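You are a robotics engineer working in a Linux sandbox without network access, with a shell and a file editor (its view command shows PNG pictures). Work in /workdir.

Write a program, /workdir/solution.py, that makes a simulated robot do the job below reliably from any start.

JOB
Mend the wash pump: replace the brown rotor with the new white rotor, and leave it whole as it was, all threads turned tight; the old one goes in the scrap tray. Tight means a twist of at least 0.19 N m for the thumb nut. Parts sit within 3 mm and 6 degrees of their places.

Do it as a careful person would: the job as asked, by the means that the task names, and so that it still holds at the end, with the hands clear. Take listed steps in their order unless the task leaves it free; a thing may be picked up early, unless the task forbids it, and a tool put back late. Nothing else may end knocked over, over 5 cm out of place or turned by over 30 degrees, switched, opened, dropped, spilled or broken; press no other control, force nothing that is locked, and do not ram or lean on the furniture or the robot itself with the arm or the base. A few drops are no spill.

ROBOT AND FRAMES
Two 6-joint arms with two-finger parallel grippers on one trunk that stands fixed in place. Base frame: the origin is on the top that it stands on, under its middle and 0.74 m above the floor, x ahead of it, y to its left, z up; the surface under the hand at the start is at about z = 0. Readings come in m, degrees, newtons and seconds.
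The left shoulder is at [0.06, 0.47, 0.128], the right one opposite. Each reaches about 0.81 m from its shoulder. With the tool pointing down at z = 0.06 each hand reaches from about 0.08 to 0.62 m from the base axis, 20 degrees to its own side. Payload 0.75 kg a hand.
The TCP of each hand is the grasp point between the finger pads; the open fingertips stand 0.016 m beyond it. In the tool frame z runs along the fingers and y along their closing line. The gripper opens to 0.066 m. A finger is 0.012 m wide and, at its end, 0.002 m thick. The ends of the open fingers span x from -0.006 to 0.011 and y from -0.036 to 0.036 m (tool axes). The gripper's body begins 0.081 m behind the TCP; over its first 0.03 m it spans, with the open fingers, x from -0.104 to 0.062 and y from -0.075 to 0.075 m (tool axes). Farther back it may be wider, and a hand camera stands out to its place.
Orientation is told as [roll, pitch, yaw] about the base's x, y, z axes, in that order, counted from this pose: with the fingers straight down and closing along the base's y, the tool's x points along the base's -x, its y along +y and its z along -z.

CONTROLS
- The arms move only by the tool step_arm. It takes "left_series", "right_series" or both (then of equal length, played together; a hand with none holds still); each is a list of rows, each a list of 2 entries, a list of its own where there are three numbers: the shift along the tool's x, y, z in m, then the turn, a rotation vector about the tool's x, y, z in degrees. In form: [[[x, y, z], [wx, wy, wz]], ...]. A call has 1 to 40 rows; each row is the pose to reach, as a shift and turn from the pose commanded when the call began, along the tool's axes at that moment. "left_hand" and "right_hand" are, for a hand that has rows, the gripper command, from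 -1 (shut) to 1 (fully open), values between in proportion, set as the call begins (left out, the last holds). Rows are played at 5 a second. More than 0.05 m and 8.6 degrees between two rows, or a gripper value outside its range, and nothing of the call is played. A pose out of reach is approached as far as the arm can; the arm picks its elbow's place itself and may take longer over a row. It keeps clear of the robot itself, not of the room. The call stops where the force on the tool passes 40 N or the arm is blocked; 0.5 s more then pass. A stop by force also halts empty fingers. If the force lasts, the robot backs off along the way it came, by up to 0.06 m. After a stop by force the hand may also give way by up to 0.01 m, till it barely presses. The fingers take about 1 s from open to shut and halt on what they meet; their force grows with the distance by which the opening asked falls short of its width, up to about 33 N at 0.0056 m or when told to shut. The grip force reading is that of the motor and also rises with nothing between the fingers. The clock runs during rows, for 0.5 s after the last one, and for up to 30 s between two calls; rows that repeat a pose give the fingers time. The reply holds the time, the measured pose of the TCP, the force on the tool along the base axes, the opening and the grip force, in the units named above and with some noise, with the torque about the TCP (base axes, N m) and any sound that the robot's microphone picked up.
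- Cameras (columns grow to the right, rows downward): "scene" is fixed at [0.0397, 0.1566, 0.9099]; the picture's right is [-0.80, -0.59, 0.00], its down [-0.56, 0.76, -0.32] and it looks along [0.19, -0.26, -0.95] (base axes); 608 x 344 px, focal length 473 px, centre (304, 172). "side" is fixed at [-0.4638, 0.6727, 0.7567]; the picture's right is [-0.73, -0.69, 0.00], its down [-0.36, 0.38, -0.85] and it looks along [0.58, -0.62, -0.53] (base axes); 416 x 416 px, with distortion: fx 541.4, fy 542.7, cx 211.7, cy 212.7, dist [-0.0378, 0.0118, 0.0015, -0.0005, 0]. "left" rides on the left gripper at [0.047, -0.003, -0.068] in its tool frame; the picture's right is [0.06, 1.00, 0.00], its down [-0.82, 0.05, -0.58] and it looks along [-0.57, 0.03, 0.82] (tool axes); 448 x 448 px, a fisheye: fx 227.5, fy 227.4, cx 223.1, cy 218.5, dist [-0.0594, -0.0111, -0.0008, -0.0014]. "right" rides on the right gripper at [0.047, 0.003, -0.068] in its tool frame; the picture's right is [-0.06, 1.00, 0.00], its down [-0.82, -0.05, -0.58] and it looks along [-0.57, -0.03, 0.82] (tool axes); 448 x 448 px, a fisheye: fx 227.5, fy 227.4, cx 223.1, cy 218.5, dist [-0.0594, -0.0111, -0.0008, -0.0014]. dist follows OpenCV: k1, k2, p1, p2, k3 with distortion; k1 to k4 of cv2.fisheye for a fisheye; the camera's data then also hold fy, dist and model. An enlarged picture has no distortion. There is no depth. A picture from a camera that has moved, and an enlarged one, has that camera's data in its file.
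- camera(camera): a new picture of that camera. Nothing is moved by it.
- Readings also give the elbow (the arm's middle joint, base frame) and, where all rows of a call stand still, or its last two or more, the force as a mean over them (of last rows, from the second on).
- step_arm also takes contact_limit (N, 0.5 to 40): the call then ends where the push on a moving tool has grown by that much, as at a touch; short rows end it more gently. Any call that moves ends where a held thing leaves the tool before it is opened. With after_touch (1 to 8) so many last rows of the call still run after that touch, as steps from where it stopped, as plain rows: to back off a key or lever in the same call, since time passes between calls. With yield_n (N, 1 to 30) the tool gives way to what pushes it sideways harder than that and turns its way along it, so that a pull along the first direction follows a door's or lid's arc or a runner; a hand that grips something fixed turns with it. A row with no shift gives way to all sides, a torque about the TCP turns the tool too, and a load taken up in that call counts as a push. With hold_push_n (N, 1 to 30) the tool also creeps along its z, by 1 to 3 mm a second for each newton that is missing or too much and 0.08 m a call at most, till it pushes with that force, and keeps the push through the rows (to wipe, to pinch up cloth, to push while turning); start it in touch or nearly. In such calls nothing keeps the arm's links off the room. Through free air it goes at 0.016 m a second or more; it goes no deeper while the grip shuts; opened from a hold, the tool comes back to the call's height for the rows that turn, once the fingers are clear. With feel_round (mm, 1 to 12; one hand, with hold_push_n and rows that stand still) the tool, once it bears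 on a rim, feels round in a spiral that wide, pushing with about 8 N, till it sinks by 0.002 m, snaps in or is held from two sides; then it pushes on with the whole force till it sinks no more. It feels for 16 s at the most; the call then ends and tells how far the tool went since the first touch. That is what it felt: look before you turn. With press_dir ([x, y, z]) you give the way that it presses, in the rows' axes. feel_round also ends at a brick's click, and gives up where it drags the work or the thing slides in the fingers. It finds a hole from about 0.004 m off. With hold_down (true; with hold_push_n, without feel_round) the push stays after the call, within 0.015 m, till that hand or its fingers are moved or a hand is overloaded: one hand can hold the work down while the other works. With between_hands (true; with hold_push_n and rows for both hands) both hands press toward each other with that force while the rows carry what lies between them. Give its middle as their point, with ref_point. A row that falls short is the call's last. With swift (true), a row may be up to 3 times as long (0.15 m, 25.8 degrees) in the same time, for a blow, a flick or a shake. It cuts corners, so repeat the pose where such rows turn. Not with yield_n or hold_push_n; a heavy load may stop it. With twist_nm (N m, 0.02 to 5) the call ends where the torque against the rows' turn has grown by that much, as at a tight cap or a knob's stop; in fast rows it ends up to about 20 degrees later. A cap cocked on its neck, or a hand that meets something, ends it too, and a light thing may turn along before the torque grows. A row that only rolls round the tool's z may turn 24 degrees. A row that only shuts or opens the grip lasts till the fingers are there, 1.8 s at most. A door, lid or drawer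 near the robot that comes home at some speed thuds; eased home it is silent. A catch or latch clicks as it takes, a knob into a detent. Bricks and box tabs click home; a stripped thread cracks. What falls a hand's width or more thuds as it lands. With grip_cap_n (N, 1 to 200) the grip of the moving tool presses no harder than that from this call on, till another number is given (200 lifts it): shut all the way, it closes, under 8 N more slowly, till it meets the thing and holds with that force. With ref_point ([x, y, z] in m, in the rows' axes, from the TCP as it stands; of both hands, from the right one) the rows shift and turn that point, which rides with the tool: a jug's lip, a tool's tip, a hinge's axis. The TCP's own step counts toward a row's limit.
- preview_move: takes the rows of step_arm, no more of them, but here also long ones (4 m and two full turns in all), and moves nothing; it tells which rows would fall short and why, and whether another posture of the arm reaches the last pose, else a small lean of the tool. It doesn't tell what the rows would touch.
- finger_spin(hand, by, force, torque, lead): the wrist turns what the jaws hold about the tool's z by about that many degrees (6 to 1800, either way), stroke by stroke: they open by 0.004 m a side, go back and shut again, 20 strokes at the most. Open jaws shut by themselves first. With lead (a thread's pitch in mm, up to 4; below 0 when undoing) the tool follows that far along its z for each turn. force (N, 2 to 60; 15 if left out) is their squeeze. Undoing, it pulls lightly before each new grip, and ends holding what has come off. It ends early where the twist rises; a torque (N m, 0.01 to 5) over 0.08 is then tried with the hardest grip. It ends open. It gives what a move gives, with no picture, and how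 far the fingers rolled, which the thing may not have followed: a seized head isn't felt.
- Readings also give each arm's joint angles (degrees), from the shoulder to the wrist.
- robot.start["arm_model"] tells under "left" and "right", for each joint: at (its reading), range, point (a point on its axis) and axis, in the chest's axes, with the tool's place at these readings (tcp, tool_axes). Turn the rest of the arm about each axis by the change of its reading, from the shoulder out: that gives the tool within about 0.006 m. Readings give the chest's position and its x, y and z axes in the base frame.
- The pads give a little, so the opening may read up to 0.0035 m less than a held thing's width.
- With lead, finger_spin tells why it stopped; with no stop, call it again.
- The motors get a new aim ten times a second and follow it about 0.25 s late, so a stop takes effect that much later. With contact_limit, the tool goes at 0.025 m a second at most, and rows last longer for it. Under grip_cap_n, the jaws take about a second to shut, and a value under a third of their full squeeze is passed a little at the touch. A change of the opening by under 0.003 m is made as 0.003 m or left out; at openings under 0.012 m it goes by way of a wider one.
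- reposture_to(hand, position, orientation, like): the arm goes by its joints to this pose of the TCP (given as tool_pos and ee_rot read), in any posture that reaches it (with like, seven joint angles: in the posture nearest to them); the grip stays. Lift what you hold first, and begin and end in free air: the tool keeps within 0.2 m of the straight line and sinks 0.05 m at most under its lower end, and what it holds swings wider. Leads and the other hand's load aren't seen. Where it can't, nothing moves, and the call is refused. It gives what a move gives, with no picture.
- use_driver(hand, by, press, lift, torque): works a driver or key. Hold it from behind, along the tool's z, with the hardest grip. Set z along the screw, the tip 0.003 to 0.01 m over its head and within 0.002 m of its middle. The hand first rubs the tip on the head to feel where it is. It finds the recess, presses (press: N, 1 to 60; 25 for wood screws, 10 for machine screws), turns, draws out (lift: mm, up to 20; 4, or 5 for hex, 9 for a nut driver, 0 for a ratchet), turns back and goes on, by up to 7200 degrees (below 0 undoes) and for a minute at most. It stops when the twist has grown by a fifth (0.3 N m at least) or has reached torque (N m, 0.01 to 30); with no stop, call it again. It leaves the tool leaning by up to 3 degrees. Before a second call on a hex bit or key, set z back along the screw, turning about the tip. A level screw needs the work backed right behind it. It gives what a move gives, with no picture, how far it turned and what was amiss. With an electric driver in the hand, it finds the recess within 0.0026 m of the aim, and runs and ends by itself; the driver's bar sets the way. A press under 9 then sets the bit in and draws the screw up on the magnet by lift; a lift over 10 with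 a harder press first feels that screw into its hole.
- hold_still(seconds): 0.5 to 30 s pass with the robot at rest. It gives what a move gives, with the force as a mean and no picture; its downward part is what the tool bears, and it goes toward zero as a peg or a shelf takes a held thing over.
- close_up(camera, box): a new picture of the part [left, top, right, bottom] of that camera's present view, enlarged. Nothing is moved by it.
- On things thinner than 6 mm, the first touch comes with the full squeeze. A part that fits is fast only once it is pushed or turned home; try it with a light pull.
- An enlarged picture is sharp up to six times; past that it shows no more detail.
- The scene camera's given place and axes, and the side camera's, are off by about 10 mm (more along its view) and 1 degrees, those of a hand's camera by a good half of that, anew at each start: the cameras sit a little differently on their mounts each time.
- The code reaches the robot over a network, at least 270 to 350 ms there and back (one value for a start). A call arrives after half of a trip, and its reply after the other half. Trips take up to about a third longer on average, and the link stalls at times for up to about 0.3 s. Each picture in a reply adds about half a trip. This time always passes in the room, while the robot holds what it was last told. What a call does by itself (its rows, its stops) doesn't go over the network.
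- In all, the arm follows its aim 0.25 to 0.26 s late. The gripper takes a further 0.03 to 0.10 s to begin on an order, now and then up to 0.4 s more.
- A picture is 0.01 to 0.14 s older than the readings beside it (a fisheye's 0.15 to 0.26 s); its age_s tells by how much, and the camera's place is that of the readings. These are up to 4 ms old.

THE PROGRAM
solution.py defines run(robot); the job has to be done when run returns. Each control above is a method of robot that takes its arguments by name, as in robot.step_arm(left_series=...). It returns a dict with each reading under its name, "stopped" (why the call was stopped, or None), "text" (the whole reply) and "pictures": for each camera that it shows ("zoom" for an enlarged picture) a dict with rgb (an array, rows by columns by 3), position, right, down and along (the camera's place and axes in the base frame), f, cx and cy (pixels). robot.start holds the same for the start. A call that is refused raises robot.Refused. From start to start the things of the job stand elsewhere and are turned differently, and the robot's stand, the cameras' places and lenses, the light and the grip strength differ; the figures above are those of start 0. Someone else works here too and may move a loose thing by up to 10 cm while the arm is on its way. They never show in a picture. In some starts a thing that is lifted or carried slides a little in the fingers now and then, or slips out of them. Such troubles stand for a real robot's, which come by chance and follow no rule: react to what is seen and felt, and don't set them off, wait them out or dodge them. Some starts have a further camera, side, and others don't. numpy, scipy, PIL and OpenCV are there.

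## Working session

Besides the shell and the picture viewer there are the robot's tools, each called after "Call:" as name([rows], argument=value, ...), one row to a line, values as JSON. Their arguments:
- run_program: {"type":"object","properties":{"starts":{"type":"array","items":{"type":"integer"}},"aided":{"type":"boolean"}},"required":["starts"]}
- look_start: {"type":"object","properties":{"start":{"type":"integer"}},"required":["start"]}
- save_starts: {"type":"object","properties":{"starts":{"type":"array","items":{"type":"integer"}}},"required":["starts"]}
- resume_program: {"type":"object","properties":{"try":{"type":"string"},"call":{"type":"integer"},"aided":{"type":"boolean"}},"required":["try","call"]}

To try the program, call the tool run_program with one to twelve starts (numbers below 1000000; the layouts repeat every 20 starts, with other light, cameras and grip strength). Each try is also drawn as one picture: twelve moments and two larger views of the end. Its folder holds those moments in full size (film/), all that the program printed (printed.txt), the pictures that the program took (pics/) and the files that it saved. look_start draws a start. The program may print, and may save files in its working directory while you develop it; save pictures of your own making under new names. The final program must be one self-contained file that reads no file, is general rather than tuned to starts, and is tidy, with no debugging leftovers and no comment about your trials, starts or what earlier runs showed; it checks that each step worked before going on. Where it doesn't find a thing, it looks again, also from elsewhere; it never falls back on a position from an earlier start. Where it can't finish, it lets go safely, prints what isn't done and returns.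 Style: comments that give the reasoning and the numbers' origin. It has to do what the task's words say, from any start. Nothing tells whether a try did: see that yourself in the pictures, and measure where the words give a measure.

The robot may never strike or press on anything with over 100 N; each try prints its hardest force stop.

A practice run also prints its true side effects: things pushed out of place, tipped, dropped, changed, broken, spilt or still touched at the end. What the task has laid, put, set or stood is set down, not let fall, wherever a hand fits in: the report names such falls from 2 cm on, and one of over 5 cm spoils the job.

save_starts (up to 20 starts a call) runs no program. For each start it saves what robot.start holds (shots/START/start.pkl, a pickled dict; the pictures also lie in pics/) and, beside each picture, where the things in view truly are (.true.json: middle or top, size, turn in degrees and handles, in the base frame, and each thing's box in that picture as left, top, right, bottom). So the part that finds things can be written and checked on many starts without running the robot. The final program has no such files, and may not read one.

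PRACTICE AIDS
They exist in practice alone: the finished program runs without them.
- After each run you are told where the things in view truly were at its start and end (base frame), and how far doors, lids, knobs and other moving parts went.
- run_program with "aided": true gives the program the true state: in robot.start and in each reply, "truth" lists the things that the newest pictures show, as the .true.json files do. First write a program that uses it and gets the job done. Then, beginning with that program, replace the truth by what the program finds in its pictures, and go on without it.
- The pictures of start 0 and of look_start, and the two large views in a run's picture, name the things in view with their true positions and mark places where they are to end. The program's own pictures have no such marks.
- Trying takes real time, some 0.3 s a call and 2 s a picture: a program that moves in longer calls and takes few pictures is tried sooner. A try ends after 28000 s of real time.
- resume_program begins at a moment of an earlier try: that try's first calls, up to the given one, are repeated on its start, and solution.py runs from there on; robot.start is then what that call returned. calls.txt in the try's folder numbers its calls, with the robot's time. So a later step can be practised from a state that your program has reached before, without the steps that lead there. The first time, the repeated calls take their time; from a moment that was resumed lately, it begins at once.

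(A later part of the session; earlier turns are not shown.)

```bash
cd /workdir && cat src/50_bench.py src/60_job.py
```

```text
# ---------------------------------------------------------------------------
# What stands where on the bench.
# ---------------------------------------------------------------------------

CELL = 4.0
CORNER = np.array([-200.0, -560.0])
GRID = np.dstack([*np.meshgrid(CORNER[0] + CELL * np.arange(230), CORNER[1] + CELL * np.arange(281), indexing="ij"),
                  np.zeros((230, 281))])


def disc(radius):
    size = int(np.ceil(radius / CELL))
    return (np.hypot(*np.mgrid[-size:size + 1, -size:size + 1]) <= radius / CELL).astype(np.uint8)


def mean_within(image, radius):
    return cv2.filter2D(image, -1, disc(radius) / np.float32(disc(radius).sum()))


def plan_of(picture, tint, height):
    """Where a colour lies, as a plan of the bench, for things at a height or a plan of heights."""
    values, seen = picture.read(picture.tint(tint), GRID + np.multiply.outer(height, UP))
    return values * seen


def find_pump(picture):
    """The plate's pose from its colours alone: the red coil with the long yellow label beside it."""
    marks = [("yellow", [(-67, y, 8) for y in np.arange(-46, 47, 4.0)], 1),
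             ("yellow", [(-67, y, 8) for y in (-66, -60, 60, 66)] + [(-86, y, 0) for y in (-40, -20, 0, 20, 40)], -1),
             ("red", [(x, y, 42) for x in (-48, -42, -36) for y in (-17, -13, 13, 17)], 1),   # beside its white lettering
             ("red", [(x, y, 42) for x in (-58, -42) for y in (-27, 27)] + [(-62, 0, 42)], -1)]
    places = GRID[mean_within(plan_of(picture, "red", 42), 20) > 0.1] * (1, 1, 0)
    tints = {name: picture.tint(name) for name in ("yellow", "red")}
    yaws = np.arange(-180, 180, 3.0)
    if not len(places):
        return None
    places = places[np.argsort(np.hypot(places[:, 0] - 250, places[:, 1]))[:1500]]
    scores = np.ones((len(yaws), len(places)))
    for row, yaw in zip(scores, yaws):
        for name, points, sign in marks:
            values, seen = picture.read(tints[name], places[:, None] + (np.array(points) + (42, 0, 0)) @ turn([0, 0, yaw]).T)
            row *= (values * seen).mean(1) if sign > 0 else 1 - (values * seen).mean(1)
    if scores.max() < 0.35:
        return None
    first = np.unravel_index(np.argmax(scores), scores.shape)
    turned = (yaws - yaws[first[0]] + 180) % 360 - 180
    good = (scores > 0.85 * scores.max()) & (np.abs(turned)[:, None] < 15) & (np.linalg.norm(places - places[first[1]], axis=1) < 15)
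    rows, columns = np.nonzero(good)
    return upright(places[columns].mean(0), yaws[first[0]] + turned[rows].mean()) @ pose((42, 0, 0))


def find_tray(picture):
    """The middle of the tray's floor, if all of it shows: the tray is the one large yellow thing, 150 x 110 mm."""
    yellow = cv2.morphologyEx((plan_of(picture, "yellow", 25) > 0.5).astype(np.uint8), cv2.MORPH_CLOSE, disc(10))
    for contour in cv2.findContours(yellow, cv2.RETR_EXTERNAL, cv2.CHAIN_APPROX_SIMPLE)[0]:
        (column, row), sides, _ = cv2.minAreaRect(contour)
        if np.abs(CELL * (np.sort(sides) + 1) - (110, 150)).max() < 20 and cv2.contourArea(contour) > 0.8 * np.prod(sides):
            return np.r_[CORNER + CELL * np.array([row, column]), 4.0]
    return None


def find_leaflet(picture):
    """The leaflet's pose, from the bright paper along its foot and its sides. It faces the robot."""
    slope = np.array([np.sin(np.radians(27)), 0, np.cos(np.radians(27))])
    rim = np.array([(0, y, 0) for y in np.arange(-200, 201, 20)]
                   + [up * slope + (0, y, 0) for up in np.arange(15, 200, 30) for y in (-210, 210)])
    inward = np.array([slope if point[2] == 0 else (0, -np.sign(point[1]), 0) for point in rim])
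    light = np.log(cv2.GaussianBlur(picture.mixes[..., LIGHT], (0, 0), 1.0) + 0.05)
    places = GRID[115:205, 80:222].reshape(-1, 3)
    best, most = None, 0.3
    for yaw in np.arange(-30, 30.1, 1.5):
        (paper, seen), (bench, _) = (picture.read(light, places[:, None] + (rim + step * inward) @ turn([0, 0, yaw]).T)
                                     for step in (6, -6))
        scores = np.where(seen, np.clip((paper - bench) / 0.2, -1, 1), 0).mean(1)
        if scores.max() > most:
            best, most = upright(places[np.argmax(scores)], yaw), scores.max()
    return best


def spots_like(picture, part, tops):
    """Places where a patch of a part's colour and size lies on the bench or the pump, the likeliest first."""
    heights, radius = tops + part.heart, part.solids[0][4]
    plan = plan_of(picture, part.tints[0], heights)
    inner = mean_within(cv2.morphologyEx(plan, cv2.MORPH_CLOSE, disc(radius / 2)), 0.8 * radius)
    ring = np.rint(circle((0, 0, 0), (part.span + 14) / CELL, 1, count=12)[:, :2]).astype(int)
    ground = np.max([plan_of(picture, "grey", heights), plan_of(picture, "yellow", heights), tops > 0], 0)
    ground = mean_within(ground * (1 - plan), 5)
    scores = cv2.GaussianBlur(inner * np.mean([np.roll(ground, step, (0, 1)) for step in ring], 0) ** 2, (0, 0), 1.0)
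    peaks = (scores == cv2.dilate(scores, disc(2 * radius))) & (scores > 0.08) & (inner > 0.2)
    spots = GRID[peaks] + np.outer(heights[peaks], UP)
    far = 0 if part.lost_at is None else np.linalg.norm((spots - part.lost_at)[:, :2], axis=1)
    return spots[np.argsort(-scores[peaks] / (1 + (far / 200) ** 2))]   # what falls bounces 150 mm at times


def likely_poses(picture, part, spot, supports):
    """The few distinct poses whose silhouettes best cover a part's colours in an enlarged picture.

    The part is tried in every attitude, along the ray to the spot, resting at each height of supports.
    """
    size, reach = picture.size // 4, 14
    colours = np.dstack([cv2.resize(picture.tint(name), size, interpolation=cv2.INTER_AREA) for name in part.tints])
    clear = picture.clear(picture.rays(4 * np.dstack(np.meshgrid(*map(np.arange, size))) + 1.5))
    target = np.pad((2 * colours - 1) * clear[..., None], [(reach, reach)] * 2 + [(0, 0)])
    inks = np.resize(np.eye(len(part.tints)), (len(part.solids), len(part.tints))).tolist()
    skin, eye, camera = part.skin() - part.heart * UP, picture.pose[:3, 3], inverse(picture.pose)
    trials = []
    for axes in part.attitudes():
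        for height in supports - (skin @ axes[2]).min():
            trial = camera @ pose(eye + (spot - eye) * (height - eye[2]) / (spot - eye)[2], axes)
            rims, shape = carry(trial, skin).reshape(len(inks), -1, 3), np.zeros_like(colours)
            for k in np.argsort(-np.linalg.norm(rims.mean(1), axis=1)):   # the nearest solid is drawn last
                cv2.fillConvexPoly(shape, cv2.convexHull(np.int32(4 * (picture.pixels(rims[k]) - 1.5))), inks[k], shift=4)
            _, score, _, shift = cv2.minMaxLoc(cv2.matchTemplate(target, shape, cv2.TM_CCORR))
            trials.append((score, trial, 4.0 * (np.array(shift) - reach)))
    poses = []
    for _, trial, shift in sorted(trials, key=lambda trial: -trial[0]):
        place = length(trial[:3, 3]) * picture.rays(picture.pixels(trial[:3, 3]) + shift)
        poses.append(picture.pose @ pose(place, trial[:3, :3]) @ pose(-part.heart * UP))
    # Silhouettes say little about tilt, so the best of each way to rest on a flat top are always given.
    groups = [poses] + [[guess for guess in poses if abs(tilt_of(guess) - tilt) < 1] for tilt in part.rests]
    return [guesses[k] for guesses in groups for k in part.distinct(guesses, 5)]


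class Bench:
    """The things whose shapes are known, and a map of whatever else is in the way."""

    def __init__(self, things):
        self.things = things
        self.bare, self.clutter = np.zeros((2, *GRID.shape[:2]), bool)
        self.heights = np.zeros(GRID.shape[:2])

    def known(self, ignore=()):
        return [thing for thing in self.things if thing.pose is not None and thing not in ignore]

    def hides(self, points, eye, ignore=(), margin=1.0):
        covered = np.zeros(len(points), bool)
        for thing in self.known(ignore):
            local = carry(inverse(thing.pose), np.vstack([eye, points]))
            solids = [(*spine, radius + margin, low, high) for *spine, radius, low, high in thing.solids]
            covered |= hidden(local[1:], local[0], solids)
        return covered

    def tops(self, ignore):
        """A plan of the heights of the things on which a part could come to lie."""
        tops = np.zeros(GRID.shape[:2], np.float32)
        for thing in self.known(ignore):
            near = np.linalg.norm(GRID - thing.pose[:3, 3] * (1, 1, 0), axis=-1) < thing.span
            for height in range(6, 120, 4):
                inside = distances(carry(inverse(thing.pose), GRID[near] + height * UP), thing.solids) < 0
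                tops[near] = np.maximum(tops[near], inside * (height + 2))
        return tops

    def survey(self, picture):
        """Map what a wide picture shows within some 50 degrees of straight down."""
        eye = picture.pose[:3, 3]
        slope = np.abs(cv2.GaussianBlur(picture.mixes[..., LIGHT], (0, 0), 0.8) - cv2.GaussianBlur(picture.mixes[..., LIGHT], (0, 0), 2.5))
        plain, seen = picture.read(picture.tint("grey") * (slope < 0.06), GRID)
        seen &= np.linalg.norm(GRID - eye, axis=-1) < 1.6 * eye[2]
        shown = ~self.hides(GRID[seen], eye, margin=5)
        self.bare[seen], self.clutter[seen] = shown & (plain[seen] > 0.5), shown & (plain[seen] <= 0.5)
        # The tray and the block, the only other things about, are 30 mm high.
        self.heights = 30.0 * cv2.morphologyEx(self.clutter.astype(np.uint8), cv2.MORPH_OPEN, np.ones((2, 2), np.uint8))

    def room(self, arm, tool, width, ignore=(), load=None):
        """The least gap between a hand, with the points of its load, and everything else."""
        local = hand_points(width)
        points, pads = carry(tool, local), np.where(local[:, 2] < -55, 8.0, 0.0)
        wrist = carry(tool, (0, 0, -170))
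        forearm = np.linspace(wrist, np.r_[arm.shoulder[:2], wrist[2]], 40)[:24]
        points, pads = np.vstack([points, forearm]), np.r_[pads, np.full(len(forearm), 55.0)]
        if load is not None:
            points, pads = np.vstack([points, carry(tool, load)]), np.r_[pads, np.zeros(len(load))]
        cells = np.clip(np.rint((points[:, :2] - CORNER) / CELL).astype(int), 0, np.array(GRID.shape[:2]) - 1)
        gaps = points[:, 2] - self.heights[cells[:, 0], cells[:, 1]]
        for thing in self.known(ignore):
            near = np.linalg.norm(points[:, :2] - thing.pose[:2, 3], axis=1) < thing.span + 80
            if near.any():
                gaps[near] = np.minimum(gaps[near], distances(carry(inverse(thing.pose), points[near]), thing.solids))
        return (gaps - pads).min()

    def free_places(self, part, near, margin):
        """Places of bare bench with a margin round a part, the nearest first. The map's clutter includes shadows."""
        taken = cv2.morphologyEx((~self.bare).astype(np.uint8), cv2.MORPH_OPEN, np.ones((2, 2), np.uint8))
        places = GRID[::4, ::4][CELL * cv2.distanceTransform(1 - taken, cv2.DIST_L2, 3)[::4, ::4] > part.span + 0.4 * margin]
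        for thing in self.known([part]):
            places = places[distances(carry(inverse(thing.pose), places + 5 * UP), thing.solids) > part.span + margin]
        return places[np.argsort(np.linalg.norm(places[:, :2] - near[:2], axis=1))]


# ---------------------------------------------------------------------------
# Looking and moving about.
# ---------------------------------------------------------------------------

SPINS = [0] + [sign * spin for spin in range(15, 181, 15) for sign in (1, -1)][:-1]
LEANS = (0, 12, 24, -12, 35, -24)
SLANT = 47   # any farther from upright, and the hand's camera or body meets the bench
ROOM = 4.0   # the gap that is enough for a careful move; a quick one keeps four times that


def raised(tool, by):
    return shifted(tool, by * UP)


def box_about(place, half):
    return np.asarray(place) + half * np.array([[x, y, 0] for x in (-1, 1) for y in (-1, 1)])


class Crew:
    """Both arms and what they know of the bench. One arm works while the other waits at its side."""

    def __init__(self, robot):
        self.link = Link(robot)
        self.left, self.right = Arm(self.link, "left"), Arm(self.link, "right")
        self.plate, self.motor = Plate("plate"), Motor("motor")
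        self.mast, self.leaflet = Mast("mast", np.eye(4)), Leaflet("leaflet")
        self.bench = Bench([self.plate, self.motor, self.mast, self.leaflet])
        self.working = None

    # --- moving ---

    def room(self, arm, tool, width=None, ignore=(), loaded=True):
        load = carry(arm.held.grip, arm.held.skin()) if arm.held and loaded else None
        room = self.bench.room(arm, tool, width or arm.width, [arm.held, *ignore], load)
        if any(thing.pose is None and thing.lost_at is not None for thing in self.bench.things):   # it may stand on any low thing
            room = min(room, self.bench.room(arm, raised(tool, -60), width or arm.width, [arm.held, self.mast, self.leaflet], load))
        return room

    def choose(self, arm, tools, width=None, ignore=(), lift=0.0, enough=ROOM):
        """The first of some poses that is in reach and has room, or else the roomiest; and its room.

        With lift, the pose must be in reach that much higher too, and have room to back out and to go on rising.
        """
        best, most = None, -np.inf
        for tool in tools:
            room, ways_out = np.inf, [raised(tool, up) for up in (lift / 2, lift, lift + 70)] + [tool @ pose((0, 0, -back)) for back in (25, 70)]
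            for tried in [tool] + (ways_out if lift else []):
                room = min(room, self.room(arm, tried, width, ignore, loaded=False))
                if room <= most + 0.5:
                    break
            else:
                if arm.reaches(tool) and (not lift or arm.reaches(raised(tool, lift))):
                    best, most = tool, room
                    if room >= enough:
                        break
        return best, most

    def tightest(self, arm, route):
        """The least room along a route. Going straight up or down, as onto a part, is not judged."""
        least = np.inf
        for start, end in zip(route, route[1:]):
            way, turned = gap(end, start)[:3], abs(arm.wound(end) - arm.wound(start))
            if length(way[:2]) > 2 or turned > 2 or length(start[:3, 2] - end[:3, 2]) > 0.05:
                shares = np.linspace(0, 1, 2 + int(max(length(way) / 12, turned / 8)))
                least = min(least, *(self.room(arm, arm.between(start, end, share)) for share in shares))
        return least

    def way_up(self, arm, tool, height, nearer, unwound):
        """A route from a pose up to a height and nearer the shoulder. Under the mast, it goes sideways first."""
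        def above(height, nearer=0, unwound=False):
            place = np.r_[tool[:2, 3], max(height, tool[2, 3])]
            axes = swing(-UP, tool[:3, 2]) @ pointing_down(place, arm.outward(place))[:3, :3] if unwound else tool[:3, :3]
            inward = unit((arm.shoulder - place) * (1, 1, 0))
            return next(filter(arm.reaches, (pose(place + step * inward, axes) for step in range(nearer, 300, 20))), None)

        middles = [[above(min(height, 130)), above(height)]]   # at 130 the fingertips are over the studs
        middles += [[above(low), above(low, nearer)] for low in (130, 0) if nearer]
        top = above(height, nearer, unwound)
        routes = [[corner for corner in (tool, *middle, top) if corner is not None] for middle in middles]
        return max(routes, key=partial(self.tightest, arm)) if nearer else routes[0]

    def travel(self, arm, target):
        """Go up, across and down, no higher than needed. Round the mast, go nearer the shoulder with the wrist unwound."""
        start, best, most = arm.tool, None, -np.inf
        wanted = min(4 * ROOM, max(ROOM, min(self.room(arm, raised(tool, 60)) for tool in (start, target)) - 2))
        for detour, extra in product(((0, False), (0, True), (60, True), (140, True)), (0, 25, 50, 80, 120, 170)):
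            out, back = (self.way_up(arm, tool, max(start[2, 3], target[2, 3]) + extra, *detour) for tool in (start, target))
            room = self.tightest(arm, out + back[::-1])
            if room > most + 1:
                best, most = out + back[::-1], room
            if room >= wanted:
                break
        if most < -ROOM:
            raise Trouble(f"the {arm.side} arm has no clear way")
        corners = [start]
        for tool, after in zip(best[1:], best[2:]):
            if length(gap(tool, corners[-1])) + length(gap(after, tool)) > length(gap(after, corners[-1])) + 1:
                corners.append(tool)
        arm.move(*corners[1:], target)

    def rest_pose(self, arm):
        return pointing_down((arm.shoulder[0] + 240, arm.shoulder[1], 240))

    def use(self, arm):
        if self.working not in (None, arm):
            self.travel(self.working, self.rest_pose(self.working))
        self.working = arm
        if not arm.learnt:
            self.calibrate(arm)
        return arm

    def look_at(self, arm, place, height=150.0, aside=35.0, spin=0):
        """Bring the camera over a place: a little short of it, so that the sides of things show too."""
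        def tools(distance):
            for lean in LEANS:
                for offset in SPINS[:13] if lean else SPINS:
                    ahead = turn([0, 0, arm.outward(place) + spin + offset])
                    axes = ahead @ turn([0, -lean, 0]) @ FINGERS_DOWN
                    eye = place + ahead @ turn([0, -lean, 0]) @ (-aside, 0, distance)
                    yield pose(eye - axes @ arm.mount()[:3, 3], axes)

        for extra in (0, 35, 70, 110):
            tool, room = self.choose(arm, tools(height + extra), enough=4 * ROOM)
            if room >= 0:
                break
        else:
            raise Trouble(f"the {arm.side} hand cannot get over a place to look at it")
        if not arm.held:
            arm.fingers(66)
        self.travel(arm, tool)

    # --- looking ---

    def fit(self, arm, picture, thing, guess, slack, reach=0, depths=(0,)):
        """Fit a thing's outline, less what the fingers and the other things hide of it."""
        def outline(view):
            eye = inverse(view)[:3, 3]
            rows = thing.outline(eye)
            rows = rows[~behind_fingers(carry(arm.mount() @ view, np.vstack([eye, rows[:, :3]])), arm.width)]
            in_room = carry(guess, np.vstack([eye, rows[:, :3]]))
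            return rows[~self.bench.hides(in_room[1:], in_room[0], [thing, self.plate], 0.5)]

        fit = best_fit(picture, outline, inverse(picture.pose) @ guess, slack, reach, depths, thing.rough)
        fit.pose = picture.pose @ thing.refined(picture, fit.view)
        return fit

    def sight(self, arm, thing, slack, reach=25, depths=(0,), least=0.5):
        """Look closely at a thing where it should be, and note where it is. Tells whether it is there."""
        picture = arm.picture(carry(thing.pose, thing.skin(5)))
        fit = self.fit(arm, picture, thing, thing.pose, slack, reach, depths)
        if fit.share < least or fit.count < 15:
            return False
        thing.pose = fit.pose
        return True

    def see_plate(self, arm, guess=None):
        """Correct the arm's idea of its pose by the plate. Tells whether the plate was seen well."""
        guess = self.plate.pose if guess is None else guess
        picture = arm.picture(carry(guess, box_about((0, 0, 8), 78)))
        fit = self.fit(arm, picture, self.plate, guess, [15, 15, 15, 4, 4, 4], 60, (0, -10, 10, -20, 20))
        if fit.share < 0.6 or fit.count < 50:
            return False
        arm.learn(picture, self.plate, fit)
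        return True

    def see_pump(self, arm):
        self.see_plate(arm)
        self.sight(arm, self.motor, [0.7, 0.7, 0.1, 0.05, 0.05, 0.8], 0)

    def survey(self, arm):
        picture = arm.picture()
        self.bench.survey(picture)
        return picture

    def scene_picture(self):
        data = self.link.call("camera", camera="scene")["pictures"]["scene"]
        picture = Picture(data, bench_grey(data["rgb"]))
        if self.leaflet.pose is None:
            self.leaflet.pose = find_leaflet(picture)
        return picture

    def nearer_arm(self, place):
        return min((self.left, self.right), key=lambda arm: length(arm.shoulder - place))

    def overlook(self, arm, place):
        """A wide picture from on high, taken as near a place as the arm gets with ease."""
        away = (place - arm.shoulder) * (1, 1, 0)
        self.look_at(arm, arm.shoulder * (1, 1, 0) + unit(away) * np.clip(length(away), 220, 510), 330, 0)
        return self.survey(arm)

    def wide_pictures(self):
        """Ever more views of the bench: the working hand's, the fixed camera's, then both hands' from on high."""
        if self.working:
            yield self.survey(self.working)
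            self.travel(self.working, self.rest_pose(self.working))
        yield self.scene_picture()
        for place in np.array([(250, 200, 0), (250, -200, 0), (280, 20, 0), (80, 230, 0), (80, -230, 0), (350, 400, 0)]):
            arm = self.nearer_arm(place)
            if self.plate.pose is not None:
                self.use(arm)
            elif self.working:
                self.travel(self.working, self.rest_pose(self.working))
            self.working = arm
            yield self.overlook(arm, place)

    def set_up(self):
        """Move the arms out of the fixed camera's view and find the pump, which fixes the frame."""
        for arm in (self.left, self.right):
            arm.fingers(66)
            arm.move(shifted(self.rest_pose(arm), max(0.0, arm.tool[2, 3] - 240) * UP), self.rest_pose(arm))
        for picture in self.wide_pictures():
            self.plate.pose = self.motor.pose = find_pump(picture)
            if self.plate.pose is not None:
                return
        raise Trouble("the pump is nowhere to be seen")

    def calibrate(self, arm):
        """Find where the camera sits on the hand, then learn the arm's errors from views of the plate."""
        for turned in (0, 60, -60, 120):
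            self.travel(arm, self.rest_pose(arm) @ upright((0, 0, 0), turned))
            picture = arm.picture(carry(arm.tool, [(x, y, TIP - 5) for x in (-15, 20) for y in (-50, 50)]))
            fit = best_fit(picture, lambda view: finger_outline(arm.width), inverse(arm.told_mount),
                           [8, 8, 8, 0.5, 0.5, 0.5], 60, (0, -8, 8, -16, 16))
            if fit.share > 0.75:
                arm.finger_mount = inverse(fit.view)
                break
        else:
            raise Trouble(f"the {arm.side} camera does not show the fingers")
        views = 0
        for height, aside, spin in ((290, 40, 0), (230, 110, 0), (240, 10, 70), (240, 10, -70), (300, 80, 40), (200, 40, 0)):
            if views < 4:
                self.look_at(arm, self.plate.pose[:3, 3], height, aside, spin)
                views += self.see_plate(arm, None if arm.learnt else find_pump(arm.picture()))
                if arm.learnt:
                    self.survey(arm)
        if views < 2:
            raise Trouble(f"the {arm.side} camera does not show the pump's plate")
        self.mast.pose = pose(np.mean([each.errors[8:11] for each in (self.left, self.right) if each.learnt], axis=0))
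```

```bash
cd /workdir && sed -n 1,300p src/70_mend.py
```

```text
# ---------------------------------------------------------------------------
# The job.
# ---------------------------------------------------------------------------

STROKE = 300.0    # of the wrist's 340 degrees
PITCH = 1.0       # the studs are M6
NUT_DOWN = 90.0   # the height of a nut's foot on the housing
NUT_WAIST = 3.0   # on a stud the fingertips go this near a nut's foot: the pads are wider farther up
TIGHT = 0.3       # N m: the 0.19 asked for, and three times the noise of the reading


def opening(girth):
    return min(66.0, girth + 11)


class Repair(Crew):

    def __init__(self, robot):
        super().__init__(robot)
        self.nuts = [Nut("first thumb nut"), Nut("second thumb nut")]
        self.housing, self.ring = Housing("housing"), Ring("diffuser ring")
        self.old_rotor, self.new_rotor = Rotor("brown rotor", "tan"), Rotor("white rotor", "white", "black")
        self.bench.things += self.nuts + [self.housing, self.ring, self.old_rotor, self.new_rotor]
        self.tray = None
        self.failed_holds = []   # since the last grasp that worked
        for nut, stud in zip(self.nuts, STUDS):
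            nut.stud, nut.twist = stud, 0.0

    # --- finding parts ---

    def seat_of(self, part):
        return self.motor.pose @ pose((0, getattr(part, "stud", 0), part.seat))

    def on_pump(self, part):
        return np.abs(carry(inverse(self.plate.pose), part.middle)[:2]).max() < 70 and part.middle[2] > 45

    def on_stud(self, part):
        return isinstance(part, Nut) and part.stands and length((part.middle - self.seat_of(part)[:3, 3])[:2]) < 3

    def able(self, part):
        """The arms that can bring a part where it belongs; the left first, since it has the bare side of the bench.

        The right arm alone reaches the tray. A hand can point straight down up to 545 from
        its shoulder, and a rotor may be held aslant, which adds 100.
        """
        seat, reach = self.seat_of(part)[:3, 3], 645 if isinstance(part, Rotor) else 545
        arms = [arm for arm in (self.left, self.right) if length((seat - arm.shoulder)[:2]) < reach]
        return [self.right] if part is self.old_rotor else arms or [self.nearer_arm(seat)]

    def arm_for(self, part, place):
        """The nearer arm, unless only the other is able and gets there without stretching or reaching past the mast."""
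        able, nearer = self.able(part), self.nearer_arm(place)
        if length((place - self.plate.pose[:3, 3])[:2]) < 60:
            return able[0]
        past_mast = distances(self.mast.pose[None, :3, 3], [(*able[0].shoulder[:2], *place[:2], 80, -99, 99)])[0] < 0
        return nearer if nearer in able or past_mast or length((place - able[0].shoulder)[:2]) > 560 else able[0]

    def recheck(self, arm, part):
        if self.on_pump(part):
            self.see_pump(arm)
        tilt = 1 if part.stands else 4
        return self.sight(arm, part, [4, 4, 3, tilt, tilt, 4], depths=(0, -5, 5))

    def spots(self, picture, part):
        """Where a part's colour shows, except on its twin, the mast and the leaflet; what lies just before these comes last."""
        tall, eye = (self.mast, self.leaflet), picture.pose[:3, 3]
        spots, low = spots_like(picture, part, self.bench.tops(tall)), self.bench.known(tall)
        for twin in self.bench.known([part]):
            if type(twin) is type(part):
                spots = spots[np.linalg.norm((spots - twin.middle)[:, :2], axis=1) > 1.3 * part.radius]
        spots = spots[~self.bench.hides(spots, eye, low, 0)]
        behind = eye + (spots - eye) * (eye[2] - 1) / (eye[2] - spots[:, 2:])   # where their rays meet the bench
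        return spots[np.argsort(self.bench.hides(behind, eye, low, 0), kind="stable")]

    def judge(self, arm, picture, part, guesses):
        """Fit guesses and give each a worth: edges that match, less those that do not, weighed by the colour inside."""
        colours, fits = part.colours(picture), []
        for guess in guesses:
            on_end = abs(guess[2, 2]) > 0.999
            fit = self.fit(arm, picture, part, guess, [6, 6, 4] + ([1, 1, 10] if on_end else [8, 8, 8]), 30)
            inside, seen = picture.read(colours, carry(fit.pose, part.skin(-3)))
            fit.colour = (inside * seen).sum() / max(1, seen.sum())
            fit.worth = fit.count * (2 - 1 / max(fit.share * (1 + fit.colour) / 2, 0.01)) * (1.15 if on_end else 1)
            fits.append(fit)
        return fits

    def candidates(self, arm, picture, part, guesses):
        """The few best fits that differ. If none is good, the part may lean on something, so more attitudes are tried."""
        fits = self.judge(arm, picture, part, guesses)
        best = max(fits, key=lambda fit: fit.count)
        if 0.3 < best.share < 0.75:
            fits += self.judge(arm, picture, part, part.tipped(best.pose))
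        fits = sorted([fit for fit in fits if fit.share > 0.4 and fit.count >= 20 and fit.colour > 0.15], key=lambda fit: -fit.worth)
        return [fits[k] for k in part.distinct([fit.pose for fit in fits], 4)]

    def identify(self, arm, part, place, guesses=None):
        """Whether the part lies near a place, as seen from two sides; if so its pose is noted."""
        self.look_at(arm, place, 160)
        if guesses:
            self.see_pump(arm)
        else:
            spots = self.spots(arm.picture(), part)
            misses = np.linalg.norm((spots - place)[:, :2], axis=1)
            if not (misses < 45).any():
                return False
            place = spots[np.argmin(misses)]
        picture = arm.picture(box_about(place, part.span + 22))
        guesses = guesses or likely_poses(picture, part, place, np.unique([0, place[2] - part.heart]))
        firsts = self.candidates(arm, picture, part, guesses)
        if not firsts:
            return False
        place = carry(firsts[0].pose, part.heart * UP)
        self.look_at(arm, place, 160, 75, 80)
        seconds = self.judge(arm, arm.picture(box_about(place, part.span + 22)), part, [fit.pose for fit in firsts])
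        note("identify", part.name, place, *[f"| t{tilt_of(a.pose):.0f} y{yaw_of(a.pose):.0f} z{a.pose[2, 3]:.0f} {a.share:.2f}/{b.share:.2f} c{a.colour:.2f}/{b.colour:.2f} {a.worth + b.worth:.0f}" for a, b in zip(firsts, seconds)])
        first, second = max(zip(firsts, seconds), key=lambda pair: pair[0].worth + pair[1].worth)
        if first.worth + second.worth < 0 or second.count < 20:
            return False
        part.pose = second.pose
        return True

    def search(self, part):
        """Ever more poses at which a part seems to be: as last seen, in its seat, near where it was lost, anywhere."""
        if part.pose is not None:
            yield
            part.lose()
        tried = []
        if part.lost_at is not None:
            arm, seat = self.use(self.arm_for(part, part.lost_at)), self.seat_of(part)
            in_seat = [raised(seat, up) for up in np.arange(0, part.entry + 5, 8)]
            if length((part.lost_at - seat[:3, 3])[:2]) < 40 and self.identify(arm, part, carry(seat, part.heart * UP), in_seat):
                yield
                part.pose = None
            self.overlook(self.use(arm), part.lost_at)
        for picture in self.wide_pictures():
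            spots = [spot for spot in self.spots(picture, part) if all(length((spot - old)[:2]) > 20 for old in tried)]
            for spot in [spot for spot in spots if 170 < length(self.arm_for(part, spot).shoulder - spot) < 680][:3]:
                tried.append(spot)
                if self.identify(self.use(self.arm_for(part, spot)), part, spot):
                    yield
                    part.pose = None

    def find(self, part):
        """Bring an arm over a part and measure where it is now. Gives that arm."""
        for _ in self.search(part):
            arm = self.use(self.arm_for(part, part.middle))
            self.look_at(arm, part.top)
            if self.recheck(arm, part):
                if not self.on_pump(part):
                    self.survey(arm)
                return arm
        raise Trouble(f"the {part.name} is nowhere to be seen")

    # --- picking up and setting down ---

    def clearance(self, tool, part):
        """How far a hand has to rise for its fingertips to be well over a part."""
        return part.top[2] - carry(tool, (0, 0, TIP))[2] + 16

    def poses_for(self, arm, goal, hold, exact=False, wound=0.0):
        """The tool's poses that bring a part to a goal; unless exact, at any spin of the part."""
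        if exact:
            return [goal @ hold]
        natural = arm.outward(goal[:3, 3]) + wound - arm.wound(goal @ hold)
        return [goal @ upright((0, 0, 0), natural + spin) @ hold for spin in SPINS]

    def untried(self, tool):
        return all(length(gap(tool, failed)) > 14 for failed in self.failed_holds)

    def plan_hold(self, arm, part, goal):
        """How to take a part that stands, so that the hand has room both where it is and where it has to go."""
        best, most = None, -ROOM
        width, lift = opening(part.girth), part.entry + 35
        natural = arm.outward(part.middle) - yaw_of(part.pose)
        spins = [0, 180, 30, -30, 150, -150, 90, -90] if part is self.housing else [natural + spin for spin in SPINS]
        for lean in LEANS:
            for spin in spins:
                hold = part.hold(lean, spin)
                room = self.choose(arm, filter(self.untried, [part.level @ hold]), width, [part], lift)[1]
                if goal is not None and room > most:
                    room = min(room, self.choose(arm, self.poses_for(arm, goal, hold, part.symmetry), width, [part], lift)[1])
                if room > most + 0.5:
                    best, most = part.level @ hold, room
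                if most >= ROOM:
                    return best
        return self.plan_hold(arm, part, None) if best is None and goal is not None else best

    def plan_righting(self, arm, part):
        """How to take a fallen part, and its width there. The hand slants toward its top, so that slanting the other way stands it up.

        That turns it by a right angle at most, so a part on its head is first laid on its side.
        One that is hemmed in is taken wherever the fingers fit, to be put down in the open.
        """
        def tools(point, girth, endwise):
            for lean, spin in product((90, -90) if endwise else leans, SPINS):
                hold = part.hold(lean, level + spin + 180 * (lean > 0), point, endwise)
                if tilt_of(part.pose @ hold) > 180 - SLANT:
                    short = max(0.0, 2.5 - lowest_tip(part.pose @ hold, opening(girth)))
                    tool = raised(part.pose @ hold, short)
                    closes = distances(carry(hold, hand_points(girth + 3)), part.solids).min() > 0   # on nothing else of it
                    if short < 6 and closes and self.untried(tool) and arm.reaches(tool @ pose((0, 0, -90))):
                        yield tool

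        leans = sorted(range(-180, 181, 4), key=lambda lean: (max(abs(lean), 36), abs(abs(lean) - tilt_of(part.pose) / 2)))
        level = np.degrees(np.arctan2(part.pose[2, 1], part.pose[2, 0]))   # at this spin the fingers close along a level line
        best, most = None, -ROOM
        for point, girth, endwise in [(None, part.girth, False)] + part.spare_grips:
            tool, room = self.choose(arm, tools(point, girth, endwise), opening(girth), lift=60, enough=2)
            if room > most:
                best, most = (tool, girth), room
            if most > 0.5:
                break
        if best is None:
            raise Trouble(f"there is no room to take the {part.name}")
        return best

    def straddle(self, arm, part, tool, girth):
        """Bring the open fingers round a part, with a last look on the way in case it has been moved."""
        back = UP if part.stands else tool[:3, 2] / tool[2, 2]   # a fallen part may overhang the place where it is taken
        over = shifted(tool, self.clearance(tool, part) * back)
        arm.fingers(opening(girth))
        self.travel(arm, over)
        arm.settle(over, 2.5, 4)
        before = part.middle
        if not self.recheck(arm, part):
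            raise Trouble(f"the {part.name} is no longer where it was")
        tool = shifted(tool, part.middle - before)
        arm.glide(tool)
        arm.settle(tool)

    def grasp(self, arm, part, girth):
        arm.fingers(0)
        if not girth - 5 < arm.width < girth + 1.7:   # the pads give a little
            raise Trouble(f"the fingers have not closed on the {part.name}")
        arm.held, arm.held_width, part.grip = part, arm.width, inverse(arm.tool) @ part.pose

    def lift(self, arm, part):
        """Draw a part straight up till it is free of its guides, and see how it sits in the fingers."""
        start = arm.tool
        for height in (12, part.entry + 22) if self.on_pump(part) else (25,):
            arm.glide(raised(start, height))
            if arm.tool[2, 3] < start[2, 3] + height - 9:
                arm.glide(start)
                self.release(arm, part)
                raise Trouble(f"the {part.name} does not come free")
        self.feel(arm)

    def feel(self, arm):
        """Measure how the held part sits in the fingers, where it may have slid or swung."""
        part = arm.held
        if not (self.sight(arm, part, [2, 2, 4, 3, 3, 2], 40, (0, 6, 12)) or self.sight(arm, part, [4, 4, 6, 12, 12, 6], 70, (0, 8, 16))):
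            return False
        part.grip = inverse(arm.tool) @ part.pose
        return True

    def release(self, arm, part):
        arm.held = None
        arm.fingers(opening(max(part.girth, arm.width)))
        arm.glide(raised(arm.tool, self.clearance(arm.tool, part) + 2), 30)

    def set_down(self, arm, tool):
        """Lower the held part to where the tool's pose puts it on a flat top, and let go."""
        def bottom(tool):
            return carry(tool @ part.grip, part.skin())[:, 2].min()

        part = arm.held
        goal, floor = tool @ part.grip, bottom(tool)
        self.travel(arm, raised(tool, 35))
        self.feel(arm)
        if tilt_of(tool @ part.grip) > tilt_of(goal) + 8:
            raise Trouble(f"the {part.name} has swung in the fingers")
        tool = raised(tool, floor - bottom(tool))
        arm.move(raised(tool, 14), speed=60)
        arm.settle(raised(tool, 10), 3, 2.5)
        arm.glide(raised(tool, -4), 12)
        if bottom(arm.tool) > floor + 7:
            raise Trouble(f"something is in the way under the {part.name}")
        self.release(arm, part)
        if tilt_of(goal) > 5:   # it has toppled one way or the other
            self.look_at(arm, part.middle, 200)
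            part.lose()

    def parking(self, arm):
        """The middle of where an arm puts parts down: between the pump and its shoulder."""
        pump = self.plate.pose[:3, 3]
        return pump + 170 * unit((arm.shoulder + (150, 0, 0) - pump) * (1, 1, 0))

    def park(self, arm):
        """Put the held part on bare bench where an able arm can take it, upright if the grip allows."""
        part, able = arm.held, self.able(arm.held)
        near = self.parking(arm) if arm in able else np.array([280.0, 0, 0])   # both arms reach there
        for margin, slant in product((35, 12), (SLANT - 2, SLANT - 8, 25, 10)):
            places = [place for place in self.bench.free_places(part, near, margin)
                      if 200 < length(place - arm.shoulder) < 640 and place[0] > 60 and self.arm_for(part, place) in able]
            hold = part.landing(slant) @ inverse(part.grip)
            for place in places[:120:1 if part.lean < 10 else 3]:
                tools = self.poses_for(arm, upright(place), hold)
                if part.stands:   # unturned, it can be put back just as it was taken
```

```bash
cd /workdir && sed -n 300,600p src/70_mend.py
```

```text
                if part.stands:   # unturned, it can be put back just as it was taken
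                    tools = [upright(place, yaw_of(part.pose)) @ hold] + ([] if part.symmetry and slant > 30 else tools)
                enough = np.clip(lowest_tip(tools[0], opening(arm.width)) - 0.5, 0, ROOM)
                tool, room = self.choose(arm, tools, opening(arm.width), lift=60, enough=enough)
                if room >= enough:
                    return self.set_down(arm, tool)
        raise Trouble(f"there is no free place for the {part.name}")

    def seat(self, arm, wound=0.0):
        """Lower the held part into the pump, with the wrist wound as asked where the part's spin is free.

        Tells whether that can be done as the part is held.
        """
        part = arm.held
        options = self.poses_for(arm, self.seat_of(part), inverse(part.grip), part.symmetry, wound)
        tool, room = self.choose(arm, options, opening(part.girth), lift=part.entry + 35)
        if room < -ROOM:
            return False
        spin = yaw_of(inverse(self.seat_of(part)) @ tool @ part.grip)
        self.travel(arm, raised(tool, part.entry + 32))
        for attempt in range(5):
            arm.settle(raised(tool, part.entry + 32), 3, 4)
            if not self.feel(arm):
                return False
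            self.see_pump(arm)
            goal = self.seat_of(part) @ upright((0, 0, 0), spin)
            tool = goal @ inverse(part.grip)
            if self.room(arm, tool, opening(part.girth), loaded=False) < -ROOM:
                return False
            arm.glide(raised(tool, part.entry + 5))
            arm.settle(raised(tool, part.entry + 3), 0.35, 1.5, part.grip[:3, 3])
            for height, allowed in ((part.entry - 8.5, 4.0), (-2.5, 4.5))[:1 if part.entry < 10 else 2]:
                arm.glide(raised(tool, height), 10)
                arm.shake_to(raised(tool, height))
                self.feel(arm)
                note("down", part.name, gap(part.pose, goal))
                if part.pose[2, 3] > goal[2, 3] + height + allowed:
                    break
            else:
                return True
            arm.glide(raised(tool, part.entry + 32))
        print(f"the {part.name} does not go in; taking it anew")
        return False

    def see_tray(self):
        for picture in self.wide_pictures():
            self.tray = find_tray(picture)
            if self.tray is not None:
                return True
        raise Trouble("the scrap tray is nowhere to be seen")

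    def scrap(self, arm):
        """Stand the held part in the middle of the tray. Tells whether that can be done as it is held."""
        self.see_tray()
        self.use(arm)
        tool, room = self.choose(arm, self.poses_for(arm, upright(self.tray), inverse(arm.held.grip)), lift=60)
        if room > -ROOM:
            self.set_down(arm, tool)
        return room > -ROOM

    # --- the nuts ---

    def at_nut(self, nut, yaw):
        return pointing_down(nut.pose[:3, 3] + (NUT_WAIST + TIP) * UP, yaw)

    def straddle_nut(self, arm, nut, way):
        """Bring the open fingers round a nut on its stud, ready for a stroke: way is 1 to undo, -1 to do up."""
        self.straddle(arm, nut, self.at_nut(nut, arm.outward(nut.middle) - way * STROKE / 2), nut.girth)

    def stroke(self, arm, nut, way, pace, **options):
        """Turn the nut as far as the wrist goes and look how high it is. Tells whether a twist ended the stroke."""
        by = arm.outward(nut.middle) + way * STROKE / 2 - arm.wound(arm.tool)
        by = way * np.clip(way * by, 1, 36 * pace)
        stopped = arm.roll(by, pace, 0, PITCH * by / 360, **options)
        if abs(arm.width - nut.girth + 0.8) > 2.5 or not self.sight(arm, nut, [1, 1, 2, 0.3, 0.3, 1], 0):
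            raise Trouble(f"the fingers have lost the {nut.name}")
        if way < 0 and not stopped:
            arm.drag.append(arm.reading("torque")[2])
        note("stroke", way, pace, bool(stopped), nut.pose[2, 3], carry(inverse(arm.tool), nut.middle), arm.reading("torque")[2])
        return stopped

    def swing_back(self, arm, nut, way):
        """Let go and turn back for the next stroke; the joints' friction lets the hand creep, so centre it anew."""
        yaw = arm.outward(nut.middle) - way * STROKE / 2
        arm.roll(yaw - arm.wound(arm.tool), 23, opening(nut.girth))
        miss = gap(self.at_nut(nut, yaw), arm.tool)
        if length(miss[:2]) > 1.5 or abs(miss[2]) > 2.5:
            arm.settle(self.at_nut(nut, yaw), 1.0, 2.2)

    def unscrew(self, arm, nut):
        """Turn a nut up till it is off its thread, with a stroke to spare, and keep hold of it."""
        self.straddle_nut(arm, nut, 1)
        spare = 0
        for count in range(14):
            self.stroke(arm, nut, 1, 10 if count == 0 or nut.pose[2, 3] < NUT_DOWN + 0.8 else 23)   # slowly while it may be stiff
            spare += nut.pose[2, 3] > nut.seat - 0.8
            if spare > 2:
                return self.grasp(arm, nut, nut.girth)
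            self.swing_back(arm, nut, 1)
        raise Trouble(f"the {nut.name} does not come undone")

    def tighten(self, arm, nut):
        """The last few degrees. Tells whether the twist, less the wrist's friction, has reached TIGHT.

        A nut that stands fast rolls out of the fingers unless it lies in the middle of the pads.
        """
        arm.fingers(opening(nut.girth))
        yaw = max(arm.wound(arm.tool), arm.outward(nut.middle) - STROKE / 2 + 90)
        arm.settle(self.at_nut(nut, yaw) @ pose((-PAD_MIDDLE, 0, 0)))
        arm.fingers(0)
        if arm.roll(-45, 3, twist_nm=0.7 * TIGHT):
            for _ in range(8):
                arm.roll(-3, 1.5)   # the twist grows by 0.012 N m a degree
                nut.twist = arm.reading("torque")[2] - np.median(arm.drag or [0.1])
                note("twist", nut.twist, arm.wound(arm.tool) - yaw, arm.width, carry(inverse(arm.tool), nut.middle))
                if nut.twist >= TIGHT:
                    return True
        return False

    def screw_down(self, arm, nut):
        """Turn a nut down its stud, slowly near the end, where a late stop would tear the fingers off it."""
        arm.held = None
        for _ in range(18):
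            low = nut.pose[2, 3] < NUT_DOWN + 1.8
            if self.stroke(arm, nut, -1, 8 if low else 23, twist_nm=0.07 if low else 0.15) and low and self.tighten(arm, nut):
                return self.release(arm, nut)
            self.swing_back(arm, nut, -1)
        raise Trouble(f"the {nut.name} does not come tight")

    # --- the steps ---

    def back_off(self, arm):
        """After trouble: give up a part that is gone, and get the hand up into free air."""
        if arm.has_lost:
            arm.held.lose()
            arm.held = None
        if not arm.held:
            arm.fingers(min(66, max(arm.width + 11, 36)))
        if arm.tool[2, 3] < 170:
            arm.glide(raised(arm.tool, 40), 30)

    def persist(self, attempt, troubled=False):
        """Repeat an attempt till it tells that its aim is reached, or till one trouble keeps coming back."""
        troubles = []
        for _ in range(25):
            try:
                if troubled and self.working:
                    self.back_off(self.working)
                troubled = False
                if attempt():
                    return
            except Trouble as trouble:
                troubled = True
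                troubles.append(str(trouble))
                if troubles.count(str(trouble)) > 2 and not isinstance(trouble, Slip):
                    raise
                print(f"{trouble}; trying again")
        raise Trouble("attempt after attempt has failed")

    def take(self, arm, part, goal):
        if self.on_stud(part):
            self.unscrew(arm, part)
        else:
            tool = self.plan_hold(arm, part, goal) if part.stands else None
            tool, girth = self.plan_righting(arm, part) if tool is None else (tool, part.girth)
            self.failed_holds.append(tool)
            self.straddle(arm, part, tool, girth)
            self.grasp(arm, part, girth)
            self.failed_holds.clear()
        self.lift(arm, part)

    def move_part(self, part, done, put=None, goal=None):
        """One attempt to bring a part somewhere. Tells whether it was there already.

        A part that is held askew or by the wrong arm is put down on the bench, to be taken anew.
        """
        if not self.working.held:
            arm = self.find(part)
            if done(part):
                return True
            self.take(self.use(arm), part, goal)
        arm = self.working
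        well_held = arm in self.able(part) and part.lean < 40 and abs(arm.width - part.girth) < 5
        if not (put and well_held and put(arm)):
            self.park(arm)
        return False

    def take_off(self, part):
        return self.move_part(part, lambda part: part.stands and part.pose[2, 3] < 5)

    def in_tray(self, part):
        if self.on_pump(part):
            return False
        self.overlook(self.working, part.middle)
        self.see_tray()
        return length((part.middle - self.tray)[:2]) < 55   # half the tray's width

    def throw_away(self, part):
        return self.move_part(part, self.in_tray, self.scrap, upright(self.tray))

    def seated(self, part):
        off = six_of(inverse(self.seat_of(part)) @ part.pose)
        note("check", part.name, off)
        return length(off[:2]) < 2 and off[2] < 2.5 and tilt_of(part.pose) < 3

    def put_in(self, part):
        def put(arm):
            if self.seat(arm):
                self.release(arm, part)
            return not arm.held

        return self.move_part(part, self.seated, put, self.seat_of(part))

    def screw_on(self, nut):
        def put(arm):
            if nut.lean > 6 or not self.seat(arm, STROKE / 2):   # the wrist has to turn about the stud
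                return False
            self.screw_down(arm, nut)
            return True

        if self.move_part(nut, self.on_stud, put, self.seat_of(nut)):
            self.straddle_nut(self.working, nut, -1)
            self.screw_down(self.working, nut)
        return nut.twist >= TIGHT

    def check_tight(self, nut):
        """The second nut draws the housing down further, which can slacken the first."""
        arm = self.find(nut)
        self.straddle(arm, nut, self.at_nut(nut, arm.outward(nut.middle)) @ pose((-PAD_MIDDLE, 0, 0)), nut.girth)
        tight = self.tighten(arm, nut)
        self.release(arm, nut)
        return tight

    def prepare(self):
        self.set_up()
        for part in (self.housing, self.ring, self.old_rotor):
            part.pose = self.seat_of(part)
        for nut in self.nuts:
            nut.pose = raised(self.seat_of(nut), NUT_DOWN - nut.seat)
        return True

    def find_room(self):
        arm = self.use(self.left)
        self.look_at(arm, self.parking(arm), 330, 0)
        self.see_plate(arm)
        return self.survey(arm)

    def leave(self):
        """Put down what may still be held, and take the hand away."""
        arm = self.working
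        if arm and arm.held:
            self.park(arm)
        if arm:
            self.travel(arm, self.rest_pose(arm))
        return True

    def steps(self):
        """The job in the leaflet's order: what is to be done, and an attempt at it."""
        return ([("find the pump", self.prepare), ("find the white rotor", partial(self.find, self.new_rotor)),
                 ("find the scrap tray", self.see_tray), ("find bare bench for the parts", self.find_room)]
                + [(f"take off the {part.name}", partial(self.take_off, part)) for part in self.nuts + [self.housing, self.ring]]
                + [("put the brown rotor in the scrap tray", partial(self.throw_away, self.old_rotor))]
                + [(f"put in the {part.name}", partial(self.put_in, part)) for part in (self.new_rotor, self.ring, self.housing)]
                + [(f"screw on the {nut.name}", partial(self.screw_on, nut)) for nut in self.nuts]
                + [(f"check that the {nut.name} is tight", partial(self.check_tight, nut)) for nut in self.nuts[:1]]
                + [("take the hands away", self.leave)])


def run(robot):
    repair = Repair(robot)
    steps = repair.steps()
    try:
        while steps:
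            repair.persist(steps[0][1])
            steps.pop(0)
    except Trouble as trouble:
        print(f"Stopped, since {trouble}. Not done: {', '.join(name for name, _ in steps)}.")
        with suppress(Trouble):
            repair.persist(repair.leave, troubled=True)
    else:
        print("The pump is mended; twist on the nuts: " + " and ".join(f"{nut.twist:.2f} N m" for nut in repair.nuts))
```

```bash
cd /workdir && ls dev runs | head -150; cat dev/b.sh; cat dev/lf.py; cat dev/t27.py; cat dev/job.py; grep -h "^.*check diffuser" runs/02[012]_*/notes.txt | awk '{print $NF}' | tr -d ']' | sort -g | tr '\n' ' '
```

```text
dev:
b.sh
ba0.py
base.py
c1.py
drops.py
drops_all.pkl
e1.py
e2.py
e3.py
e4.py
e5.py
e6.py
e7.py
e8.py
ed.py
exp_drop.py
exp_slip.py
job.py
kin.py
lay.py
lf.py
lp.py
m1.py
m2.py
m3.py
m4.py
m5.py
m6.py
m7.py
m8.py
mock.py
mont.py
prof.py
res.py
resume.py
rig.py
rig2.py
rig3.py
solution_018.py
src_v16
src_v18
src_v20
src_v21
src_v22
t1.py
t10.py
t11.py
t12.py
t13.pkl
t13.py
t14.py
t15.py
t16.py
t17.py
t18.py
t19.py
t2.py
t20.py
t21.py
t22.py
t23.py
t24.py
t25.py
t26.py
t27.py
t28.py
t29.py
t3.py
t30.py
t31.py
t32.py
t33.py
t34.py
t4.py
t5.py
t6.py
t7.py
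t8.py
t9.py
tools.py
tr.py
track.py
tt.py
vf.py
views.pkl
x1.py
x2.py
xb.sh

runs:
002_start4
003_start4
004_start4
005_start4
006_start4
006_start9
007_start1
007_start4
007_start8
007_start9
008_start1
009_start1
010_start1
010_start2
011_start1
012_start12
012_start6
013_start1
014_start1
014_start6
014_start9
015_start6
016_start0
016_start10
016_start12
016_start14
016_start16
016_start18
016_start19
016_start2
016_start3
016_start5
016_start7
016_start9
017_start0
017_start1
017_start11
017_start13
017_start15
017_start16
017_start17
017_start2
017_start3
017_start4
017_start6
017_start8
018_start20
018_start21
018_start22
018_start23
018_start24
018_start26
018_start28
018_start29
018_start31
018_start33
018_start36
018_start37
019_start16
cd /workdir; (cat src/*.py; echo "TRACE='calibrate find identify plan_righting lift park seat scrap back_off'.split()"; cat dev/rig3.py $1 $2) > solution.py; python -c "import ast;ast.parse(open('solution.py').read())"
# list fits
exec(open('/workdir/dev/tools.py').read())
LOG=getlog(sys.argv[1]); a,b=int(sys.argv[2]),int(sys.argv[3])
for n in range(a,min(b,len(LOG))):
    note=LOG[n][2].get('note')
    if note:
        for f in sorted(note['fits'],key=lambda f:-f['share'])[:1]:
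            if len(sys.argv)>4 and sys.argv[4] not in f['name']: continue
            print(n,note['side'][0],f['name'][:16].ljust(16),'H' if f['held'] else ' ',f"{f['share']:.2f} {len(f['rows']):3d}",six(inverse(f['plate'])@f['pose']),'  d',gap(f['pose'],f['guess']))
exec(open('/workdir/dev/job.py').read())
def replay(run,step,upto):
    """state at a step, with the surveys and part fits of the log applied up to a call"""
    job,LOG=restore(run,step); job.left.held_width=job.right.held_width=0
    S,_=pickle.load(open(rundir(run)+'/snaps.pkl','rb')); first=[s for s in S if s[0]==step][0][1]
    things={t.name:t for t in job.bench.things}
    for n in range(first+1,upto+1):
        name,k,r=LOG[n]; note=r.get('note')
        if 'left_tool_pos' in r: job.link.readings=r
        if note and name=='camera': last=n
        if note:
            F=[f for f in note['fits'] if f['name']!='plate']
            if F:
                f=max(F,key=lambda f:f['share']*len(f['rows']))
                if f['share']>0.5: things[f['name']].pose=f['pose']
            if name=='camera' and LOG[n+1][0]!='close_up':
                p=Picture(list(r['pictures'].values())[0],note['grey']); p.pose=note['camera']; p.hand=(note['mount'],note['width']); job.bench.survey(p)
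    return job,LOG
def rooms(job,arm,tool,width=None,load=None):
    b=job.bench; w=width or arm.width
    o={t.name:Bench.room(NS(heights=0*b.heights-999,known=lambda ig:[t]),arm,tool,w,(),load) for t in b.known([arm.held])}
    o['map']=Bench.room(NS(heights=b.heights,known=lambda ig:[]),arm,tool,w,(),load)
    return {k:round(v,1) for k,v in o.items() if v<30}
def note(*a): pass
exec(open('/workdir/dev/tools.py').read())
import io,zlib,base64
from types import SimpleNamespace as NS
def restore(run,step):
    S,F=pickle.load(open(rundir(run)+'/snaps.pkl','rb')); i,call,text=[s for s in S if s[0]==step][0]
    LOG=getlog(run); job=Repair(NS(start=LOG[0][2]))
    class U(pickle.Unpickler):
        def persistent_load(s,i): return job.link if i=='link' else None if i=='none' else globals()[i]
    job.__dict__.update(U(io.BytesIO(zlib.decompress(base64.b64decode(text)))).load())
    job.link.readings=[r for _,_,r in LOG[:call-S[0][1]+1] if 'left_tool_pos' in r][-1]
    return job,LOG
def benchmap(job,k=3):
    b=job.bench; im=np.zeros(b.bare.shape+(3,),np.uint8); im[b.bare]=(120,120,120); im[b.clutter]=(0,0,200); im[b.heights>0]=(0,140,255)
    for t in b.known():
        d=distances(carry(inverse(t.pose),GRID.reshape(-1,3)+[0,0,t.solids[0][5]+1]),t.solids).reshape(b.bare.shape); im[d<0]=(255,100,0)
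    return cv2.resize(im[::-1,::-1],None,fx=k,fy=k,interpolation=cv2.INTER_NEAREST)
      -3.33 -2.56 -1.22 -1.08 -0.63 -0.61 -0.53 -0.51 -0.47 -0.35 -0.34 -0.33 -0.31 -0.29 -0.28 -0.28 -0.26 -0.23 -0.21 -0.21 -0.19 -0.19 -0.14 -0.08 -0.08 -0.07 -0.05 0.01 0.06 0.07 0.13 0.15 0.17 0.18 0.23 0.23 0.26 0.26 0.33 0.47 0.47 0.56 0.61 0.82 3.66 9.82 11.62 28.89 
```

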